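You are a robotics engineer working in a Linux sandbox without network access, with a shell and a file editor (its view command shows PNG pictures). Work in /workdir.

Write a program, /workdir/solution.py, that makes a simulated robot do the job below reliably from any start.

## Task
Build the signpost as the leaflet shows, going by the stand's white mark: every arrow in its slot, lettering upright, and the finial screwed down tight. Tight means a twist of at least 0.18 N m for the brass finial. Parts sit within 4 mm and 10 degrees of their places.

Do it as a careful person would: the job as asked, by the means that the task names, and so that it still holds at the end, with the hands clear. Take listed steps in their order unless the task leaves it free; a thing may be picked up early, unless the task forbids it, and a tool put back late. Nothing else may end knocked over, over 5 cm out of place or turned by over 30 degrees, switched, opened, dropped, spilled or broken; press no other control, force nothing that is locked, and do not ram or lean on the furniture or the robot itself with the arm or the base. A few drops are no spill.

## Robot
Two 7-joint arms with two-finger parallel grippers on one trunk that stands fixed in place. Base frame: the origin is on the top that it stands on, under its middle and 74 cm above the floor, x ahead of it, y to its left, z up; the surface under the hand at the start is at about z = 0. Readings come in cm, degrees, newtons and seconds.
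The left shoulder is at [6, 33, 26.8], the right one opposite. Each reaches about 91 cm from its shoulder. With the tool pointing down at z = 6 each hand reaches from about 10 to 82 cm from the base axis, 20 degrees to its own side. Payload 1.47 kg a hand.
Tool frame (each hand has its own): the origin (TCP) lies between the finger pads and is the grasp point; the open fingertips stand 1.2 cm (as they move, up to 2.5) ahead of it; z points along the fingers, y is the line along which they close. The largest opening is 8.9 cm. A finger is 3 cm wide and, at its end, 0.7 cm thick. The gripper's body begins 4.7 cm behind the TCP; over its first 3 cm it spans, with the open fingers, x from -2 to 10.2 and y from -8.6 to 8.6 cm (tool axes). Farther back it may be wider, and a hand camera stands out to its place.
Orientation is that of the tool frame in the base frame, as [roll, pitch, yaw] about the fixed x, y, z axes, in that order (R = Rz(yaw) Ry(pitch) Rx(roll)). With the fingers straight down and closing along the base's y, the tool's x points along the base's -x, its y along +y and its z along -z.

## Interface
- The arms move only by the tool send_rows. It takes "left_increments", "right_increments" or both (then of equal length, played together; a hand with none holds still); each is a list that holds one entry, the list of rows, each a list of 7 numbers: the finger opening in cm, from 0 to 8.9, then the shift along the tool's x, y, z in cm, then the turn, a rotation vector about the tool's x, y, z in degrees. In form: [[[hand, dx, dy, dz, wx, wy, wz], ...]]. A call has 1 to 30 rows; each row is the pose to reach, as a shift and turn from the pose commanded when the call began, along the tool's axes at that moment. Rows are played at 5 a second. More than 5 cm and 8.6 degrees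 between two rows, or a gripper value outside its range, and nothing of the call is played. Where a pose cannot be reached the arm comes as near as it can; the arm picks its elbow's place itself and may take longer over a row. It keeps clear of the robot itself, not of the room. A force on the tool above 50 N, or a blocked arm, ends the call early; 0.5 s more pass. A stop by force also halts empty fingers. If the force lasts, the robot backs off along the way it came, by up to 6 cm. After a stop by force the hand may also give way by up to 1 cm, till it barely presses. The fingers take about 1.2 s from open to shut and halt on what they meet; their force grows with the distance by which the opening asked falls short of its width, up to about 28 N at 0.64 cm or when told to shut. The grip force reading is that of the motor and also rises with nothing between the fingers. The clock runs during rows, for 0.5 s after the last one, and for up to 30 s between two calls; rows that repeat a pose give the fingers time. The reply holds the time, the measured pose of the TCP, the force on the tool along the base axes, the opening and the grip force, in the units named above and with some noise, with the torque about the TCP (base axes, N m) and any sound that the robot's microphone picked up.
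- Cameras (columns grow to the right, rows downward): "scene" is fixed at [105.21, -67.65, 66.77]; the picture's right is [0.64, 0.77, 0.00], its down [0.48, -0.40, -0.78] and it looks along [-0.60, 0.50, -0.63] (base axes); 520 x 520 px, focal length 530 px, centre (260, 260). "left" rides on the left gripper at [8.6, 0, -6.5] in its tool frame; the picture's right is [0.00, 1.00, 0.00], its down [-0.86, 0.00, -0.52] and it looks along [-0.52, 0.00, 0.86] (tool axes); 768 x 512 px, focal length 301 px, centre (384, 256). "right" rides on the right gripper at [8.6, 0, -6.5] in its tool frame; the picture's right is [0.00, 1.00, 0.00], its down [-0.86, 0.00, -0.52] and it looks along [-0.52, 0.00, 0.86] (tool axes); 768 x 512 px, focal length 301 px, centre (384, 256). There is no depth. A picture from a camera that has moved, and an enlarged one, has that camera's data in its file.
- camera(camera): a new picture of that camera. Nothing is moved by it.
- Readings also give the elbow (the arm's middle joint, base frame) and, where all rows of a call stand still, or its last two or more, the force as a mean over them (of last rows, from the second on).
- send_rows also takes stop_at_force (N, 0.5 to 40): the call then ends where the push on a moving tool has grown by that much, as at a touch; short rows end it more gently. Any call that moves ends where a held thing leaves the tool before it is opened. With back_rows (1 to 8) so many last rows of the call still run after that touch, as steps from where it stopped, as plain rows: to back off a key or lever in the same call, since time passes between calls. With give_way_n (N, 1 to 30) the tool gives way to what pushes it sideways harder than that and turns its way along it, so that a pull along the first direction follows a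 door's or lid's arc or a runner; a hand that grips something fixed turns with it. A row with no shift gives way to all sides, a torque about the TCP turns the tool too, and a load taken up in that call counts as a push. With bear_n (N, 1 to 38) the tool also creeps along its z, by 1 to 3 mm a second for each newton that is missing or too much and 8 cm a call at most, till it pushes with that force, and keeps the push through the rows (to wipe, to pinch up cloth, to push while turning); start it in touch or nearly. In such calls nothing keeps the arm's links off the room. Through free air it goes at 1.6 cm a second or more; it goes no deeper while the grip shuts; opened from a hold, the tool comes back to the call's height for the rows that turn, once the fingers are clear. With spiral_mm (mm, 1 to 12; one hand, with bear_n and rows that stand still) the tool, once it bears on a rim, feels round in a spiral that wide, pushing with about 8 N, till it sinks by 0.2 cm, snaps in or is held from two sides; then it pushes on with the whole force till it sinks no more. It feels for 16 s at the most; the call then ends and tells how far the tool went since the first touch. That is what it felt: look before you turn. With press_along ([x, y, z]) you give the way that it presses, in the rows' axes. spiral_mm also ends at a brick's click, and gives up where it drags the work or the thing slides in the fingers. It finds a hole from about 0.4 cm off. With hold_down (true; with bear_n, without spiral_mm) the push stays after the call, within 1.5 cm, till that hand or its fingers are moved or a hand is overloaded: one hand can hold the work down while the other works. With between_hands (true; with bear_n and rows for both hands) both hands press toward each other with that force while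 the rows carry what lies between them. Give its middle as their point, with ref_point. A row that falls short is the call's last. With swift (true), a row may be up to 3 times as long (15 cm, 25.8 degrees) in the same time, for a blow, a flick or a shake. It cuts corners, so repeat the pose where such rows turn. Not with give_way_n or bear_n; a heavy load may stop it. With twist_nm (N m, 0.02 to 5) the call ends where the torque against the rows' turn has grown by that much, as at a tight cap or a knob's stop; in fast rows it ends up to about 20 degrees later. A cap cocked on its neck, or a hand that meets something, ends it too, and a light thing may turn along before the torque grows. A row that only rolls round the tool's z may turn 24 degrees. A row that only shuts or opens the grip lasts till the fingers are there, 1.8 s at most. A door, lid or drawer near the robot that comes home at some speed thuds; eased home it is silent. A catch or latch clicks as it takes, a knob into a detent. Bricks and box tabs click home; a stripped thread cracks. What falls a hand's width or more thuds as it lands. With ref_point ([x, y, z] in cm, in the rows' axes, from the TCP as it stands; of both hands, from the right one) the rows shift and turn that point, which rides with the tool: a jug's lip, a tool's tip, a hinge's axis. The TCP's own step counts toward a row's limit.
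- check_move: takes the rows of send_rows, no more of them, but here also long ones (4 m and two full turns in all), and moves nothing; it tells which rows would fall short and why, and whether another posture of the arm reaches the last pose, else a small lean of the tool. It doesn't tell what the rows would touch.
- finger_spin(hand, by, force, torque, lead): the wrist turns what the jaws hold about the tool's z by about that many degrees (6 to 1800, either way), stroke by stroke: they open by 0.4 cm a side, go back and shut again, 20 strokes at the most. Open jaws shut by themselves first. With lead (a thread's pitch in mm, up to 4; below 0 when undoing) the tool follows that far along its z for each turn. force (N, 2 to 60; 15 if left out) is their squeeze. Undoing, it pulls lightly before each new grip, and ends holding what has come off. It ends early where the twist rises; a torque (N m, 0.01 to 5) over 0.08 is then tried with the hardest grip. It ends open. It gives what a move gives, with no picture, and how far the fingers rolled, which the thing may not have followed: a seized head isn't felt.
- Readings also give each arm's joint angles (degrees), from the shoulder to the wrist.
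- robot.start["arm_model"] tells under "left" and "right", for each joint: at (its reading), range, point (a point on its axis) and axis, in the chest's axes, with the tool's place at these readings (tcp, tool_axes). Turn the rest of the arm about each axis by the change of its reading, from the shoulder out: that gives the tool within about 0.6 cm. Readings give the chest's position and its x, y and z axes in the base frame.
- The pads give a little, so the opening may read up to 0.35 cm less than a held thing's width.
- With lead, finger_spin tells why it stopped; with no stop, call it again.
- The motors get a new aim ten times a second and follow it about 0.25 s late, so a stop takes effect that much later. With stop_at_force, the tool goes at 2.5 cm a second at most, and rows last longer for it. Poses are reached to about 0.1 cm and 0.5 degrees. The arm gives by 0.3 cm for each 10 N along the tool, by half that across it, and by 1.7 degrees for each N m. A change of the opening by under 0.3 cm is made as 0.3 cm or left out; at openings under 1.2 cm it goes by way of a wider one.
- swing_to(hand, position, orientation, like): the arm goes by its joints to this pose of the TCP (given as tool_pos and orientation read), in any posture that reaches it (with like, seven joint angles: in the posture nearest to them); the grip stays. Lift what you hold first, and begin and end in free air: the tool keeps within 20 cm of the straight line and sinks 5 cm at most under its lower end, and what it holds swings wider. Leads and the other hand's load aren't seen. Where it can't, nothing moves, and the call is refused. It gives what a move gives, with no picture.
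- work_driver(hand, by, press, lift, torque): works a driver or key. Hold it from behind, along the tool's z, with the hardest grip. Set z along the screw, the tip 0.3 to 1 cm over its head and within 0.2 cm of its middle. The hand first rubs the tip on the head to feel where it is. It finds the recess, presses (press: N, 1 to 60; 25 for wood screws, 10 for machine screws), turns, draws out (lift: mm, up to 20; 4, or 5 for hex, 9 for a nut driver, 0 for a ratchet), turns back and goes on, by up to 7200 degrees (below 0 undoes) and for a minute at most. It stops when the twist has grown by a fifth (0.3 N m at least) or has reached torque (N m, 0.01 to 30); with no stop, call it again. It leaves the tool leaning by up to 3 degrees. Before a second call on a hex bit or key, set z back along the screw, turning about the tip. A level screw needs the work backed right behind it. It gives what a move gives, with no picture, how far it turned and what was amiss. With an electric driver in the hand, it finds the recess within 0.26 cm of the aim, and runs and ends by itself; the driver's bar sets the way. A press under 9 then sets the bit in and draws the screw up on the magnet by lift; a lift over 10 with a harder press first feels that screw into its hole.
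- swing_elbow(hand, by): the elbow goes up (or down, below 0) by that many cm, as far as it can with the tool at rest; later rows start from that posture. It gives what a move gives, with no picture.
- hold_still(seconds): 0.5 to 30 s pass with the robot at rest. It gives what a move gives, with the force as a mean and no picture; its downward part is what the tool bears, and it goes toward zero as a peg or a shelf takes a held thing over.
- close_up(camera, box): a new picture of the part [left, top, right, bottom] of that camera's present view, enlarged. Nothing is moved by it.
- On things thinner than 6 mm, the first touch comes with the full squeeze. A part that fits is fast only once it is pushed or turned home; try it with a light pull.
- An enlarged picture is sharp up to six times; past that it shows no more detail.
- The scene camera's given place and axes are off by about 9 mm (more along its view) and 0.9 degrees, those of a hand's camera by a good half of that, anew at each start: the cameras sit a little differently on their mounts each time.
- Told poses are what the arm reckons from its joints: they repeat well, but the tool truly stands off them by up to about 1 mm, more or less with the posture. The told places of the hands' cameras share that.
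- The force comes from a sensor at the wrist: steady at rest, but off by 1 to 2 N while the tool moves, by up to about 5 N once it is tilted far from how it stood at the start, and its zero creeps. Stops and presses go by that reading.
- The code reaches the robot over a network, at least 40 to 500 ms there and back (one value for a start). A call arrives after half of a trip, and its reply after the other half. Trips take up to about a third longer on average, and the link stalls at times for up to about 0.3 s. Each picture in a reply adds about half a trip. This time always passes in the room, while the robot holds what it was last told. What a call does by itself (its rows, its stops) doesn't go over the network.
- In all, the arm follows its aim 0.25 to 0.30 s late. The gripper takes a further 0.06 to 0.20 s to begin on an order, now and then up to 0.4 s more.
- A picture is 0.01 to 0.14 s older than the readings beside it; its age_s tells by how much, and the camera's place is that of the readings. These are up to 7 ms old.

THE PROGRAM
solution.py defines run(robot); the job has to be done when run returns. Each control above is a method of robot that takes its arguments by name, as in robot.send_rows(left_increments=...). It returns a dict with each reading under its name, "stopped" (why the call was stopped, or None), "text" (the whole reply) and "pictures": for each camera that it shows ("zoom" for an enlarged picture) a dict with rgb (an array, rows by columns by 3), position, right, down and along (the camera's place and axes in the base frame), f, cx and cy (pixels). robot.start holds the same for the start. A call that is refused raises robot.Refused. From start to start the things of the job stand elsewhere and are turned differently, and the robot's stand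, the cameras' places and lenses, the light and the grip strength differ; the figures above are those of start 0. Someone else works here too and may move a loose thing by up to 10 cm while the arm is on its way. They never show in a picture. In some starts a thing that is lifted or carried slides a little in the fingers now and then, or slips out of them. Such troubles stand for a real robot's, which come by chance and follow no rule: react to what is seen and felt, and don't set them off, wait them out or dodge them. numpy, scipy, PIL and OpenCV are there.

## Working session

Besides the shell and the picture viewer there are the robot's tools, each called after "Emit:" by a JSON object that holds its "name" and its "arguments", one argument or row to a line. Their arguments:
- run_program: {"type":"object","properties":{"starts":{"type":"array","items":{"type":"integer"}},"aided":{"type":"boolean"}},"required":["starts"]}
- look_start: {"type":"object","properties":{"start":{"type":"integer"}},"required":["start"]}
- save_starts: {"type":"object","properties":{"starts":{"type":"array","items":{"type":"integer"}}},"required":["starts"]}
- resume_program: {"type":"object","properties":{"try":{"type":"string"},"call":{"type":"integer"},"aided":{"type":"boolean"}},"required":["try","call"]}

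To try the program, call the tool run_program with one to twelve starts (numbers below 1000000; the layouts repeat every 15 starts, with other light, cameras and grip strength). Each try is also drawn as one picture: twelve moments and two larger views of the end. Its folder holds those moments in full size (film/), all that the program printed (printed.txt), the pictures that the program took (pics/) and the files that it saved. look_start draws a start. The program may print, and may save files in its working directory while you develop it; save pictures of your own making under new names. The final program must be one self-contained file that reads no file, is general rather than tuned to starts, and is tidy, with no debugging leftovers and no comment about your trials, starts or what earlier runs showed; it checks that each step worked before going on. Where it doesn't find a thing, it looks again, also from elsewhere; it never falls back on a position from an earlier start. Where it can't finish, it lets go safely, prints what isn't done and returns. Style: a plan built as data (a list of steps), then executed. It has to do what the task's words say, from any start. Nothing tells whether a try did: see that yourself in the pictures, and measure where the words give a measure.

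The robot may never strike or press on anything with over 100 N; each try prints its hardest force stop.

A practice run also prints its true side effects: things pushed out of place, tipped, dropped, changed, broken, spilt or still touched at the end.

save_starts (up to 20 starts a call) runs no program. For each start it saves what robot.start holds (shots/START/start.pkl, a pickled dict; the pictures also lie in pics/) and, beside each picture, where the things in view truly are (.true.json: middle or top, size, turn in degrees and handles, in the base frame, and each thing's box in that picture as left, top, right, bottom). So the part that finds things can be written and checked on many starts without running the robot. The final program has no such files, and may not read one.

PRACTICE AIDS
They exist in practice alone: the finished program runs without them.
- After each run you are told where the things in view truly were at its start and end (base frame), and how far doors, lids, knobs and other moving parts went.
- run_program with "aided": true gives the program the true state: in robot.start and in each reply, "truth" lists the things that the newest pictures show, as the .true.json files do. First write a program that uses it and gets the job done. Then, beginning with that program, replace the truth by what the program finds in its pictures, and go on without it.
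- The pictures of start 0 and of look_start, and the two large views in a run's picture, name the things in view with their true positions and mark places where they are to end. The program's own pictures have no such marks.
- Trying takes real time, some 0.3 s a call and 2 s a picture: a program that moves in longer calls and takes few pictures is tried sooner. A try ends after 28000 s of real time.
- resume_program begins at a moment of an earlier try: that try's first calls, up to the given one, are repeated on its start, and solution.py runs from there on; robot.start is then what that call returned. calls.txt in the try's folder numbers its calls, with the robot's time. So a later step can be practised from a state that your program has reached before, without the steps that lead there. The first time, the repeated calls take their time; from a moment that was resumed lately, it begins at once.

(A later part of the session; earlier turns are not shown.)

```bash
cd /workdir && ls dev dev/src runs && cat dev/src/00_head.py dev/src/10_geometry.py dev/src/20_arm.py
```

```text
dev:
a.png
b.png
ba.py
ba2.py
build.sh
c.png
cal.pkl
det.sh
e1.py
e10.py
e11.py
e12.py
e2.py
e3.py
e4.py
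e5.py
e6.py
e7.py
e8.py
e9.py
lib0.py
m.py
montage.py
mounts.pkl
ov.py
sc0.png
sc1.png
sc2.png
scenes
src
t_side.py
t_survey.py
util.py

dev/src:
00_head.py
10_geometry.py
20_arm.py
30_shapes.py
40_vision.py
45_search.py
50_scene.py
70_builder.py

runs:
002_start9
003_start8
004_start8
005_start8
006_start8
007_start0
007_start2
007_start7
007_start9
008_start0
008_start1
008_start2
008_start3
008_start4
008_start5
008_start6
008_start7
009_start1
010_start23
010_start24
010_start25
010_start26
010_start27
010_start28
010_start29
011_start32
012_start32
"""Builds the garden signpost as its leaflet shows."""
import itertools
from dataclasses import dataclass
from functools import lru_cache

import cv2
import numpy as np
from scipy.optimize import linear_sum_assignment
from scipy.spatial.transform import Rotation
# ---------------------------------------------------------------- geometry
# A pose is a 4 x 4 matrix.  Lengths are in cm, angles in degrees.

inv = np.linalg.inv
norm = np.linalg.norm
UP = np.array([0.0, 0.0, 1.0])


def shift(x=0.0, y=0.0, z=0.0):
    pose = np.eye(4)
    pose[:3, 3] = x, y, z
    return pose


def turn(x=0.0, y=0.0, z=0.0):
    """The pose that turns by a rotation vector."""
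    pose = np.eye(4)
    pose[:3, :3] = cv2.Rodrigues(np.radians([x, y, z]).astype(float))[0]
    return pose


def from_step(step):
    return shift(*step[:3]) @ turn(*step[3:])


def to_step(pose):
    return np.r_[pose[:3, 3], Rotation.from_matrix(pose[:3, :3]).as_rotvec(degrees=True)]


def apply(pose, points):
    return np.asarray(points) @ pose[:3, :3].T + pose[:3, 3]


def apart(a, b):
    """The distance and the angle between two poses."""
    step = to_step(inv(a) @ b)
    return norm(step[:3]), norm(step[3:])


def carry(pose):
    """The matrix that takes a small step from a pose's own axes to those that the pose is given in."""
    return np.transpose([to_step(pose @ from_step(1e-3 * axis) @ inv(pose)) for axis in np.eye(6)]) * 1e3


def unit(vector):
    return vector / norm(vector)


def level(angle):
    """The level direction with that heading."""
    return np.array([np.cos(np.radians(angle)), np.sin(np.radians(angle)), 0.0])


def heading(vector):
    return np.degrees(np.arctan2(vector[1], vector[0]))


def slant(pose):
    """How far a pose's z leans from the vertical."""
    return np.degrees(np.arccos(np.clip(pose[2, 2], -1, 1)))


def downward(yaw, lean=0.0):
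    """The tool pointing down, its camera toward yaw, its body leaning to the camera's side."""
    return turn(z=yaw) @ turn(y=lean) @ turn(x=180)


def box(xs, ys, zs):
    """A box as (pose of its middle, half sizes)."""
    span = np.array([xs, ys, zs], float)
    return shift(*span.mean(1)), np.abs(span[:, 1] - span[:, 0]) / 2


def moved(pose, boxes):
    return [(pose @ middle, half) for middle, half in boxes]


def corners(boxes):
    signs = np.array(list(itertools.product((-1, 1), repeat=3)))
    return np.concatenate([apply(middle, signs * half) for middle, half in boxes])


def skin(boxes, spacing):
    """Points spread over the faces of boxes."""
    points = []
    for middle, half in boxes:
        axes = [np.linspace(-1, 1, int(2 * h / spacing) + 2) for h in half]
        grid = np.stack(np.meshgrid(*axes), -1).reshape(-1, 3)
        points.append(apply(middle, grid[np.abs(grid).max(1) == 1] * half))
    return np.concatenate(points)


def distances(points, boxes):
    """How far each point lies outside the nearest box (below 0: inside it)."""
    least = np.full(len(points), 99.0)
    for middle, half in boxes:
        over = np.abs((points - middle[:3, 3]) @ middle[:3, :3]) - half
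        outside = np.sqrt((np.maximum(over, 0) ** 2).sum(1))
        least = np.minimum(least, outside + np.minimum(over.max(1), 0))
    return least


def crossing(points, rays, middle, half):
    """At which multiples of their rays lines from the points enter and leave a box."""
    start, rays = (points - middle[:3, 3]) @ middle[:3, :3], rays @ middle[:3, :3] + 1e-9
    near, far = (-half - start) / rays, (half - start) / rays
    return np.minimum(near, far).max(-1), np.maximum(near, far).min(-1)


def hidden(points, eye, boxes, slack=0.06):
    """Which points a box hides from the eye."""
    result = np.zeros(len(points), bool)
    for middle, half in boxes:
        enter, leave = crossing(points, eye - points, middle, half - slack)
        result |= (enter < leave) & (leave > 0) & (enter < 1)
    return result
# ---------------------------------------------------------------- the arms

WIDE = 8.9
CAMERA_AT = np.array([8.6, 0.0, -6.5])
SIGHT_LEAN = 14.0                           # from the tool's z to the middle of what the fingers leave in view
BEHIND = np.array([-0.707, -0.707, 0.0])    # the way from the robot to the wall at its back
ELBOW_ROOM = 30.0                           # how far that way an elbow may go


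class Trouble(Exception):
    """A step went wrong; it may be tried again."""


@lru_cache(maxsize=None)
def hand_boxes(opening):
    """The gripper's shape in the tool's frame; its first four boxes are the fingers' ends."""
    tip, gap = finger_tip(opening), opening / 2
    knuckle = 5.4 + 0.34 * opening
    ends, links = [], []
    for side in (-1, 1):
        ends += [box((-1.55, 1.55), (side * gap, side * (gap + 0.7)), (tip - 4.0, tip)),
                 box((-0.9, 0.9), (side * gap, side * (gap + 1.4)), (tip - 4.0, tip - 0.85))]
        links += [box((-1.6, 1.6), (side * gap, side * (gap + 1.9)), (tip - 5.4, tip - 3.6)),
                  box((-1.6, 1.6), (side * min(gap, 3.0), side * (gap + 3.6)), (-5.5, tip - 5.2)),
                  box((-0.9, 0.9), (side * 4.0, side * knuckle), (-8.0, tip - 6.0))]
    body = [box((-2.5, 2.5), (-5.0, 5.0), (-8.0, -4.7)),
            box((-3.7, 3.7), (-5.0, 5.0), (-15.0, -8.0)),
            box((-4.2, 4.2), (-5.2, 5.2), (-24.0, -15.0)),
            box((-5.6, -3.0), (-1.7, 1.7), (-11.9, -8.2)),
            box((3.0, 8.0), (-1.0, 1.0), (-12.5, -8.5)),
            box((7.2, 10.8), (-2.2, 2.2), (-9.8, -6.6))]
    return ends + links + body


def finger_tip(opening):
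    """How far the fingertips stand ahead of the TCP."""
    return float(np.interp(opening, [0, 1.2, 3, 5, 7, 8.9], [2.45, 2.47, 2.42, 2.2, 1.8, 1.2]))


@lru_cache(maxsize=None)
def hand_points(opening):
    boxes = hand_boxes(opening)
    return np.r_[skin(boxes[:4], 0.35), skin(boxes[4:], 0.85)]


def facing(eye, target, yaw):
    """The tool's pose in which its camera looks from the eye at the target and stands out toward yaw."""
    along = unit(target - eye)
    right = unit(np.cross(along, level(yaw)))
    pose = shift(*eye)
    pose[:3, :3] = np.c_[np.cross(right, along), right, along]
    return pose @ turn(y=SIGHT_LEAN) @ shift(*-CAMERA_AT)


class Arm:
    """One arm: its readings, its kinematics and its moves."""

    def __init__(self, robot, name, readings):
        self.robot, self.name, self.readings = robot, name, readings
        model = readings["arm_model"][name]
        chest = shift(*readings["chest position"])
        chest[:3, :3] = np.transpose(readings["chest axes"])
        self.zero = np.array(model["at"])
        self.limits = np.array(model["range"])
        self.pivots = apply(chest, model["point"])
        self.axes = np.array(model["axis"]) @ chest[:3, :3].T
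        self.axes /= norm(self.axes, axis=1, keepdims=True)
        tool = shift(*model["tcp"])
        tool[:3, :3] = np.transpose(model["tool_axes"])
        self.tool = chest @ tool
        self.aim = self.pose
        self.grip = WIDE
        self.mount = None
        self.load, self.hold = None, None       # the thing in the fingers, and its pose in the tool's frame
        self.lens = View(readings["pictures"][name])
        self.lens.told = inv(self.pose) @ self.lens.told

    def reading(self, name):
        return np.array(self.readings[f"{self.name}_{name}"], float)

    @property
    def pose(self):
        pose = shift(*self.reading("tool_pos"))
        pose[:3, :3] = Rotation.from_euler("xyz", self.reading("orientation"), degrees=True).as_matrix()
        return pose

    @property
    def joints(self):
        return self.reading("joint angles")

    @property
    def opening(self):
        return float(self.reading("opening"))

    def forward(self, joints):
        """The tool's pose, and a point and the direction of each joint's axis."""
        link, pivots, axes = np.eye(4), [], []
        for pivot, axis, angle in zip(self.pivots, self.axes, np.radians(joints - self.zero)):
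            pivots.append(link[:3, :3] @ pivot + link[:3, 3])
            axes.append(link[:3, :3] @ axis)
            step = np.eye(4)
            step[:3, :3] = cv2.Rodrigues(axis * angle)[0]
            step[:3, 3] = pivot - step[:3, :3] @ pivot
            link = link @ step
        return link @ self.tool, np.array(pivots), np.array(axes)

    def solve(self, pose, joints):
        """Joint angles near these that reach the pose with the elbow up and off the wall."""
        low, high = self.limits[:, 0] + 9.0, self.limits[:, 1] - 9.0
        low[3] = 27.0
        joints = np.clip(joints, low, high)
        for count in range(40):
            tool, pivots, axes = self.forward(joints)
            twist = cv2.Rodrigues(pose[:3, :3] @ tool[:3, :3].T)[0].ravel()
            miss = np.r_[pose[:3, 3] - tool[:3, 3], 20 * twist]
            slopes = np.radians(np.r_[np.cross(axes, tool[:3, 3] - pivots).T, 20 * axes.T])
            back = pivots[3] @ BEHIND - ELBOW_ROOM
            backing = np.radians(np.cross(axes, pivots[3] - pivots) @ BEHIND) * (np.arange(7) < 3)
            beyond = joints - np.clip(joints, low, high)
            rows = np.r_[slopes, [backing * 0.2 * (back > 0)], np.diag(0.3 * (beyond != 0)),
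                         [np.eye(7)[2] * 0.003], np.eye(7) * 0.012]
            wants = np.r_[miss, -0.2 * max(back, 0), -0.3 * beyond, -0.003 * joints[2], np.zeros(7)]
            step = np.linalg.solve(rows.T @ rows, rows.T @ wants)
            joints = joints + step * min(1.0, 25 / (np.abs(step).max() + 1e-9))
            if np.abs(step).max() < 0.1 or (count > 15 and norm(miss) > 3):
                break
        return joints if norm(miss) < 0.15 and back < 1.0 and np.abs(beyond).max() < 1.5 else None

    def postures(self, pose):
        """Yields the usual postures that reach a pose, the least twisted wrist first."""
        way = pose[:3, 3] - 20 * pose[:3, 2] - self.pivots[0]
        seed = np.array([heading(way) * self.axes[0, 2], 0.0, 0.0, 100.0, 0.0, 80.0, 0.0])
        tool, _, axes = self.forward(seed)
        roll = (heading(pose[:3, 1]) - heading(tool[:3, 1])) * np.sign(axes[6, 2])
        roll = (roll + 180) % 360 - 180
        for seed[6] in [roll] + [roll - 360 * np.sign(roll)] * int(abs(roll) > 110):
            joints = self.solve(pose, seed)
            if joints is not None:
                yield joints

    def bones(self, joints):
        """Points along the arm from the shoulder to the wrist."""
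        pivots = self.forward(joints)[1]
        return np.concatenate([np.linspace(pivots[a], pivots[b], 7) for a, b in ((1, 3), (3, 5), (5, 6))])

    def load_points(self):
        return apply(self.hold, self.load.shape.hull) if self.load else np.zeros((0, 3))

    def note(self, reply):
        self.readings.update({key: value for key, value in reply.items() if key != "pictures"})
        return reply

    def rows_to(self, poses, stride=3.5):
        """Rows that lead through the poses in straight lines, each with the pose that it reaches."""
        path, last = [], self.aim
        for pose in poses:
            step = to_step(inv(last) @ pose)
            count = int(max(1, np.ceil(norm(step[:3]) / stride), np.ceil(norm(step[3:]) / 7)))
            path += [last @ from_step(step * k / count) for k in range(1, count + 1)]
            last = pose
        return path

    def rows(self, path):
        rows = [[float(self.grip), *map(float, to_step(inv(self.aim) @ pose))] for pose in path]
        return {f"{self.name}_increments": [rows]}

    def move(self, *poses, stride=3.5, **options):
        """Goes through the poses; returns why it was stopped, or None."""
        path = self.rows_to(poses, stride)
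        for first in range(0, len(path), 30):
            piece, before = path[first:first + 30], self.aim
            reply = self.note(self.robot.send_rows(**self.rows(piece), **options))
            self.aim = piece[-1]
            distance, angle = apart(self.aim, self.pose)
            if reply["stopped"]:
                self.aim = self.pose
                return reply["stopped"]
            if "out of reach" in reply["text"] and (distance > 0.5 or angle > 3):
                self.aim = self.pose
                return "out of reach"
            if apart(before, self.aim)[0] > 2.0 and (distance > 0.1 or angle > 0.4):
                self.aim = self.aim @ from_step(0.7 * to_step(inv(self.aim) @ self.pose))
        return None

    def go(self, *poses, **options):
        """A move through free air."""
        stopped = self.move(*poses, **options)
        if stopped:
            raise Trouble(f"the {self.name} arm was stopped: {stopped}")

    def swing(self, pose, joints):
        angles = Rotation.from_matrix(pose[:3, :3]).as_euler("xyz", degrees=True)
        try:
            reply = self.note(self.robot.swing_to(hand=self.name, position=pose[:3, 3].tolist(),
                                                  orientation=angles.tolist(), like=joints.tolist()))
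        except self.robot.Refused as refusal:
            raise Trouble(f"the {self.name} arm can't swing there: {refusal}")
        self.aim = self.pose if reply["stopped"] else pose
        if reply["stopped"]:
            raise Trouble(f"the {self.name} arm was stopped: {reply['stopped']}")

    def picture(self, target, width):
        """A view that spans the width about a point."""
        pixel, depth = self.lens.project(apply(inv(self.pose), target))
        size = np.clip(width * self.lens.f / depth, 128, self.lens.size[0]) * np.array([1, 2 / 3])
        corner = np.clip(pixel - size / 2, 0, self.lens.size - size)
        reply = self.note(self.robot.close_up(camera=self.name, box=np.r_[corner, corner + size].round().tolist()))
        return View(reply["pictures"]["zoom"], self, moved(self.pose, hand_boxes(round(self.opening, 1))))

        self.grip = min(max(opening, 0.0), WIDE)
        self.note(self.robot.send_rows(**self.rows([self.aim] * 2)))
```

```bash
cd /workdir && cat dev/src/30_shapes.py dev/src/40_vision.py
```

```text
# ---------------------------------------------------------------- the shapes of the things

FOOT_TOP, POST_TOP, STUD_TOP, POST_HALF = 3.4, 20.8, 23.1, 0.687
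COLLAR_HEIGHT, BLOCK_HEIGHT, BOARD_TOP = 4.0, 3.4, 1.7
SLOT_FLOOR = -1.1           # from a block's middle
ARROW_OUT = 6.3             # from the post's axis to a seated arrow's middle
BALL_AT, BALL_RADIUS = 0.37, 1.32


def loop(points):
    return list(zip(points, points[1:] + points[:1]))


def prism(outline, low, high):
    """The edges of an upright prism."""
    rims = [loop([(x, y, z) for x, y in outline]) for z in (low, high)]
    return rims[0] + rims[1] + [((x, y, low), (x, y, high)) for x, y in outline]


def square(half):
    return [(half, half), (-half, half), (-half, -half), (half, -half)]


def disc(radius, low, high):
    """Boxes that together cover a disc."""
    slab = [box((-radius, radius), (-0.27 * radius, 0.27 * radius), (low, high))]
    return [moved(turn(z=angle), slab)[0] for angle in range(0, 180, 30)]


class Shape:
    """What a kind of thing looks like: straight edges, a turned profile, and the room that it takes."""

    def __init__(self, edges=(), solids=(), profile=None, rings=(), ball=None, bulk=None, spacing=0.3):
        self.solids, self.rings, self.ball, self.spacing = list(solids), rings, ball, spacing
        self.profile = None if profile is None else np.array(profile, float)
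        self.bulk = bulk or self.solids
        self.hull = corners(self.bulk)
        if profile is not None:
            self.hull = np.concatenate([self.circle(z * UP, UP, radius)[0] for radius, z in profile])
        points, tangents = [np.zeros((0, 3))], [np.zeros((0, 3))]
        for a, b in np.array(edges, float):
            count = int(np.clip(norm(b - a) / spacing, 1, 40) + 0.5)
            points.append(a + (np.arange(count)[:, None] + 1) / (count + 1) * (b - a))
            tangents.append(np.tile((b - a) / norm(b - a), (count, 1)))
        for radius, z in rings:
            ring = self.circle(np.array([0, 0, z]), UP, radius)
            points.append(ring[0])
            tangents.append(ring[1])
        self.points, self.tangents = np.concatenate(points), np.concatenate(tangents)

    def circle(self, centre, axis, radius):
        count = int(np.clip(6.3 * radius / self.spacing, 12, 60))
        angles = np.arange(count)[:, None] * 2 * np.pi / count
        u = np.cross(axis, [0.8, 0.6, 0.01])
        u /= norm(u)
        spokes = np.cos(angles) * u + np.sin(angles) * np.cross(axis, u)
        return centre + radius * spokes, np.cross(axis, spokes)

    def contours(self, eye):
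        """The outlines of round faces as the eye sees them."""
        for (radius, low), (upper_radius, high) in zip(self.rings, self.rings[1:]):
            if radius == upper_radius and norm(eye[:2]) > radius:
                heights = np.linspace(low, high, int((high - low) / self.spacing) + 3)[1:-1, None]
                for side in (-1, 1):
                    angle = np.arctan2(eye[1], eye[0]) + side * np.arccos(radius / norm(eye[:2]))
                    yield radius * np.array([np.cos(angle), np.sin(angle), 0]) + heights * UP, 0 * heights + UP
        if self.ball:
            centre, radius = self.ball[0] * UP, self.ball[1]
            way, sine = (eye - centre) / norm(eye - centre), radius / norm(eye - centre)
            yield self.circle(centre + way * radius * sine, way, radius * np.sqrt(1 - sine ** 2))

    def outline(self, eye):
        """Points and directions of the edges that the eye sees, all in the shape's frame."""
        pieces = [(self.points, self.tangents), *self.contours(eye)]
        points, tangents = (np.concatenate(column) for column in zip(*pieces))
        covered = hidden(points, eye, self.solids, 0.015)
        if self.profile is not None:
            rays = (eye - points) / norm(eye - points, axis=1, keepdims=True)
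            walk = points + np.geomspace(0.1, 6, 14)[:, None, None] * rays
            radius = np.interp(walk[..., 2], self.profile[:, 1], self.profile[:, 0], left=0, right=0)
            covered |= (norm(walk[..., :2], axis=2) < radius - 0.015).any(0)
        return points[~covered], tangents[~covered]


def arrow_shape(head=-4.255, shoulder=-3.785, point=3.42, neck=0.302):
    end, tip, side, top = -4.75, 4.75, 0.6, 1.3
    half = [(point, side), (shoulder, side), (shoulder, neck), (head, neck), (head, side), (end, side)]
    outline = half + [(x, -y) for x, y in half[::-1]]
    edges = prism(outline, -top, top)
    edges = [edge for edge in edges if not (edge[0][0] == edge[1][0] == point and edge[0][2] != edge[1][2])]
    edges += [((point, y, z), (tip, y, 0)) for y in (-side, side) for z in (-top, top)]
    edges += [((tip, -side, 0), (tip, side, 0))]
    solids = [box((end, head), (-side, side), (-top, top)), box((head, shoulder), (-neck, neck), (-top, top)),
              box((shoulder, point), (-side, side), (-top, top)),
              (shift(point) @ turn(y=45), np.array([0.85, side, 0.85]))]
    return Shape(edges, solids)


def block_shape(hole=0.734, lip=2.085, back=1.515, neck=0.337, wide=0.635, floor=SLOT_FLOOR):
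    half, top = 2.5, BLOCK_HEIGHT / 2
    slot = [(half, -neck), (lip, -neck), (lip, -wide), (back, -wide), (back, wide), (lip, wide), (lip, neck),
            (half, neck)]
    rim = [(half, -half)] + slot + [(half, half)]
    side = [((*a, top), (*b, top)) for a, b in zip(rim, rim[1:])]
    side += [((half, y, floor), (half, y, top)) for y in (-neck, neck)]
    side += [((half, -neck, floor), (half, neck, floor)), ((half, -half, -top), (half, half, -top)),
             ((half, half, -top), (half, half, top)), ((hole, -hole, top), (hole, hole, top)),
             ((hole, -hole, -top), (hole, hole, -top))]
    walls = [box((hole, back), (-half, half), (-top, top)), box((wide, half), (wide, half), (-top, top)),
             box((lip, half), (neck, half), (-top, top)), box((lip, half), (-half, -neck), (-top, top)),
             box((hole, half), (-half, half), (-top, floor))]
    walls[0] = box((hole, back), (-back, back), (-top, top))
    quarters = [turn(z=angle) for angle in (0, 90, 180, 270)]
    return Shape([apply(quarter, edge) for quarter in quarters for edge in side],
                 [wall for quarter in quarters for wall in moved(quarter, walls)],
                 bulk=[box((-half, half), (-half, half), (-top, top))])


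def collar_shape(half=1.49, hole=0.76):
    top = COLLAR_HEIGHT / 2
    edges = prism(square(half), -top, top) + prism(square(hole), -top, top)[:8]
    wall = [box((hole, half), (-half, half), (-top, top))]
    return Shape(edges, [moved(turn(z=angle), wall)[0] for angle in (0, 90, 180, 270)],
                 bulk=[box((-1.5, 1.5), (-1.5, 1.5), (-top, top))])


def roof_shape(radius=2.9, rim=0.2, hole=0.35):
    return Shape(profile=[(radius, -0.7), (radius, rim), (hole, 0.7)],
                 rings=[(hole, -0.7), (radius, -0.7), (radius, rim), (hole, 0.7)], bulk=disc(radius, -0.7, 0.5))


def finial_shape(radius=1.1, neck=-0.65, ball_at=BALL_AT, ball=BALL_RADIUS):
    heights = np.linspace(neck + 0.01, ball_at + ball, 24)
    profile = [(radius, -1.65), (radius, neck)]
    profile += [(np.sqrt(max(ball ** 2 - (z - ball_at) ** 2, 0)), z) for z in heights]
    return Shape(profile=profile, rings=[(0.3, -1.65), (radius, -1.65), (radius, neck)], ball=(ball_at, ball),
                 bulk=disc(radius, -1.65, 1.5)[::2] + disc(ball, -0.3, 1.0)[1::2], spacing=0.2)


def stand_shape(plate=7.47, plate_top=1.03, wood=6.78, rim=2.79):
    mark = [(x, y, FOOT_TOP + 0.04) for x, y in ((5.87, 0), (2.585, 2.365), (2.585, -2.365))]
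    post = box((-POST_HALF, POST_HALF), (-POST_HALF, POST_HALF), (FOOT_TOP, POST_TOP))
    profile = [(plate, 0), (plate, plate_top), (wood, plate_top + 0.001), (wood, rim), (6.0, FOOT_TOP),
               (0.3, FOOT_TOP + 0.001), (0.3, STUD_TOP - 0.14)]
    rings = [(plate, 0), (plate, plate_top), (wood, plate_top), (wood, rim), (0.3, POST_TOP), (0.3, STUD_TOP - 0.14)]
    return Shape(loop(mark) + prism(square(POST_HALF), FOOT_TOP, POST_TOP), [post], profile, rings,
                 bulk=[post, box((-0.3, 0.3), (-0.3, 0.3), (POST_TOP, STUD_TOP))] + disc(plate, 0, FOOT_TOP))


def board_shape(length=13.49, width=10.98):
    rim = [(length, width), (-length, width), (-length, -width), (length, -width)]
    return Shape(prism(rim, 0, BOARD_TOP), [box((-length, length), (-width, width), (0, BOARD_TOP))], spacing=0.8)


def leaflet_shape(half=21.0, length=29.9, margin=20.1, low=0.75, high=26.15):
    """A sheet that leans back on a prop, its printed side toward its x."""
    sheet = shift(9.65, 0, 0.7) @ turn(y=-30)
    lines = loop([(0, half, 0), (0, half, length), (0, -half, length), (0, -half, 0)])
    lines += [((0, y, low), (0, y, high)) for y in np.linspace(-margin, margin, 5)]
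    lines += [((0, -margin, z), (0, margin, z)) for z in np.linspace(low, high, 3)]
    solids = moved(sheet, [box((-1.5, -0.1), (-half, half), (-0.7, length))])
    return Shape([apply(sheet, line) for line in lines], solids,
                 bulk=solids + [box((-9.7, -3), (-half, half), (0, 21))], spacing=1.2)


SHAPES = {"arrow": arrow_shape(), "block": block_shape(), "collar": collar_shape(), "roof": roof_shape(),
          "finial": finial_shape(), "stand": stand_shape(), "board": board_shape(), "leaflet": leaflet_shape()}
# ---------------------------------------------------------------- fitting shapes to pictures

FREE = (3.0, 3.0, 3.0, 40.0, 40.0, 40.0)    # how far a fit may stray: along x, y, z and about them


class View:
    """A picture, the pose of its camera, and the boxes that are in its way."""

    def __init__(self, picture, arm=None, blinds=()):
        self.rgb, self.arm, self.blinds = picture["rgb"], arm, list(blinds)
        self.told = shift(*picture["position"])
        axes = np.transpose([picture["right"], picture["down"], picture["along"]])
        self.told[:3, :3] = Rotation.from_matrix(axes).as_matrix()
        self.f, self.centre = picture["f"], np.array([picture["cx"], picture["cy"]]) - 0.5
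        self.size = np.array(self.rgb.shape[1::-1])
        self.images = {}

    @property
    def pose(self):
        return self.told if self.arm is None or self.arm.mount is None else self.told @ self.arm.mount

    def project(self, points):
        """The pixels and the depths of points."""
        pose = self.pose
        local = (points - pose[:3, 3]) @ pose[:3, :3]
        depth = np.maximum(local[..., 2], 0.1)
        return self.centre + self.f * local[..., :2] / depth[..., None], depth

    def inside(self, pixels, margin=4):
        return ((pixels > margin) & (pixels < self.size - 1 - margin)).all(-1)

    def footprint(self):
        """The picture's corners on the table."""
        pixels = np.array([[0, 0], [1, 0], [1, 1], [0, 1]]) * self.size
        rays = np.c_[(pixels - self.centre) / self.f, np.ones(4)] @ self.pose[:3, :3].T
        rays /= norm(rays, axis=1, keepdims=True)
        return self.pose[:3, 3] + rays * self.pose[2, 3] / np.maximum(-rays[:, 2:], 0.6)

    def sees(self, points, others=()):
        shown = self.inside(self.project(points)[0])
        eye = self.pose[:3, 3]
        shown[shown] = ~(hidden(points[shown], eye, self.blinds, -0.03) | hidden(points[shown], eye, others, 0.12))
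        return shown

    def image(self, blur):
        """The picture, smoothed, on a scale on which dark and light edges count alike."""
        level = int(np.clip(np.round(np.log2(blur)), 0, 3))
        if level not in self.images:
            self.images[level] = cv2.GaussianBlur(np.sqrt(self.rgb.astype(np.float32) + 6), (0, 0), 0.8 * 2 ** level)
        return self.images[level], 2 ** level

    def outline(self, shape, pose, others=()):
        """A shape's edge points in sight, with their pixels, their normals there and the cm per pixel."""
        points, tangents = shape.outline(apply(inv(pose), self.pose[:3, 3]))
        points, tangents = apply(pose, points), tangents @ pose[:3, :3].T
        pixels, depth = self.project(points)
        ways = (self.project(points + 0.01 * tangents)[0] - pixels) * 100 * depth[:, None] / self.f
        lengths = norm(ways, axis=1)
        keep = self.sees(points, others) & (lengths > 0.2)
        normals = ways[keep][:, ::-1] * [1, -1] / lengths[keep, None]
        return points[keep], pixels[keep], normals, depth[keep] / self.f


def sample(image, pixels):
    pixels = pixels.astype(np.float32)
    return cv2.remap(image, pixels[..., 0], pixels[..., 1], cv2.INTER_LINEAR, borderMode=cv2.BORDER_REPLICATE)


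def find_edges(view, shape, pose, reach, others=()):
    """Looks across each edge of the shape for one in the picture.

    Returns for each point how its place across the edge changes with a step of the pose,
    how far off the picture's edge lies (cm), how clear that edge is (0 to 1), and the cm per pixel.
    """
    points, pixels, normals, scale = view.outline(shape, pose, others)
    if len(points) < 8:
        return np.zeros((0, 6)), np.zeros(0), np.zeros(0), np.zeros(0)
    stride = np.maximum(reach / scale / 8, 0.4)
    image, blur = view.image(np.median(stride))
    taps = np.arange(-10, 11)
    across = pixels[:, None] + (stride[:, None] * taps)[..., None] * normals[:, None]
    along = (normals[:, ::-1] * [1, -1] * np.clip(0.07 / scale, 1, 5)[:, None])[:, None]
    strip = sum(sample(image, across + k * along) for k in (-1, 0, 1)) / 3
    slope = norm(strip[:, 2:] - strip[:, :-2], axis=2) / (2 * stride[:, None]) * blur
    before, middle, after = slope[:, :-2], slope[:, 1:-1], slope[:, 2:]
    clear = middle ** 2 / (middle ** 2 + 0.2 ** 2) * ((middle >= before) & (middle > after))
    best = np.argmax(clear * middle ** 0.3 * np.exp(-(taps[2:-2] / 8) ** 2), axis=1)
    before, middle, after, clear = (values[np.arange(len(best)), best] for values in (before, middle, after, clear))
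    offset = best - 8 + np.clip(0.5 * (after - before) / np.maximum(2 * middle - before - after, 1e-6), -0.5, 0.5)
    inward = -((pixels - view.centre) * normals).sum(1) / view.f
    pull = np.c_[normals, inward] @ view.pose[:3, :3].T @ pose[:3, :3]
    turning = np.radians(np.cross(apply(inv(pose), points), pull))
    return np.c_[pull, turning], offset * stride * scale, clear, scale


@dataclass
class Fit:
    pose: np.ndarray
    score: float            # the share of the shape's edges that the pictures bear out
    count: int              # how many edge points were in sight
    weight: np.ndarray      # the inverse of the pose's covariance


def fit(shape, pose, views, others=(), slack=FREE, reaches=(0.3, 0.2, 0.12, 0.08), expected=None):
    """Moves a shape till its edges lie on those of the pictures; slack ties it to the expected pose."""
    expected = pose if expected is None else expected
    tie = np.diag(1 / np.square(slack))
    for reach in (*reaches, reaches[-1]):
        found = [find_edges(view, shape, pose, reach, others) for view in views]
        slopes, offsets, clear, scale = (np.concatenate(column) for column in zip(*found))
        if len(offsets) < 8:
            return Fit(pose, 0.0, 0, tie)
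        spread = np.hypot(0.015, 0.6 * scale)
        trust = clear / spread ** 2 * min(1.0, 40 * len(views) / len(offsets))
        astray, step = to_step(inv(expected) @ pose), np.zeros(6)
        for width in np.array([1.0, 0.6, 0.4, 0.3]) * reach:
            misses = offsets - slopes @ step
            weights = trust / (1 + (misses / np.maximum(width, spread)) ** 2) ** 2
            weight = slopes.T * weights @ slopes + tie
            step = np.linalg.solve(weight, slopes.T * weights @ offsets - tie @ astray)
        pose = pose @ from_step(step)
    score = np.mean(clear * np.exp(-0.5 * ((offsets - slopes @ step) / (1.4 * spread)) ** 2))
    return Fit(pose, float(score), len(offsets), weight)


def edge_maps(view, reach):
    """For eight directions, how strong an edge of that direction lies within reach pixels of each pixel."""
    radius = int(np.clip(np.round(reach), 1, 12))
    if ("edges", radius) not in view.images:
        image, blur = view.image(radius / 4)
        dx, dy = (cv2.Sobel(image, cv2.CV_32F, *order, scale=blur / 8) for order in ((1, 0), (0, 1)))
        xx, xy, yy = (dx * dx).sum(2), (dx * dy).sum(2), (dy * dy).sum(2)
        power, double = xx + yy, np.arctan2(2 * xy, xx - yy)
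        strength = np.hypot(2 * xy, xx - yy) / (power + 0.25 ** 2)
        window = cv2.getStructuringElement(cv2.MORPH_ELLIPSE, (radius | 1, radius | 1))
        maps = [strength * np.maximum(np.cos(double - k * np.pi / 4), 0) ** 3 for k in range(8)]
        maps = np.array([cv2.GaussianBlur(cv2.dilate(layer, window), (0, 0), radius / 2) for layer in maps])
        view.images["edges", radius] = (maps - 0.6 * maps.mean(0)).astype(np.float32)
    return view.images["edges", radius]


def sweep(shape, pose, views, offsets, reach, others=(), most=70):
    """How well the shape's edges meet those of the pictures when it is shifted by each of the offsets."""
    total, count = np.zeros(len(offsets)), np.zeros(len(offsets))
    for view in views:
        points, pixels, normals, scale = view.outline(shape, pose, others)
        if len(points) < 12:
            continue
        maps = edge_maps(view, reach / np.median(scale))
        pick = np.linspace(0, len(points) - 1, min(most, len(points))).astype(int)
        ways = np.round(np.arctan2(normals[pick, 1], normals[pick, 0]) * 8 / np.pi).astype(int) % 8
        spots = view.project(points[pick] + offsets[:, None])[0]
        shown = view.inside(spots, 0)
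        spots = np.where(shown[..., None], spots + 0.5, 0).astype(int)
        total += (maps[ways, spots[..., 1], spots[..., 0]] * shown).sum(1)
        count += shown.sum(1)
    return total / (count + 15)


def grid(radius, spacing):
    """Level offsets that fill a circle."""
    line = np.arange(-int(radius / spacing), int(radius / spacing) + 1) * spacing
    offsets = np.stack(np.meshgrid(line, line, [0.0]), -1).reshape(-1, 3)
    return offsets[norm(offsets, axis=1) <= radius]


def align(shape, pose, views, radius, others=(), **options):
    """A fit from a pose that may be off by the radius."""
    offsets = grid(radius, max(0.1, radius / 12))
    best = offsets[np.argmax(sweep(shape, pose, views, offsets, max(0.12, radius / 12), others))]
    return fit(shape, shift(*best) @ pose, views, others, **options)
```

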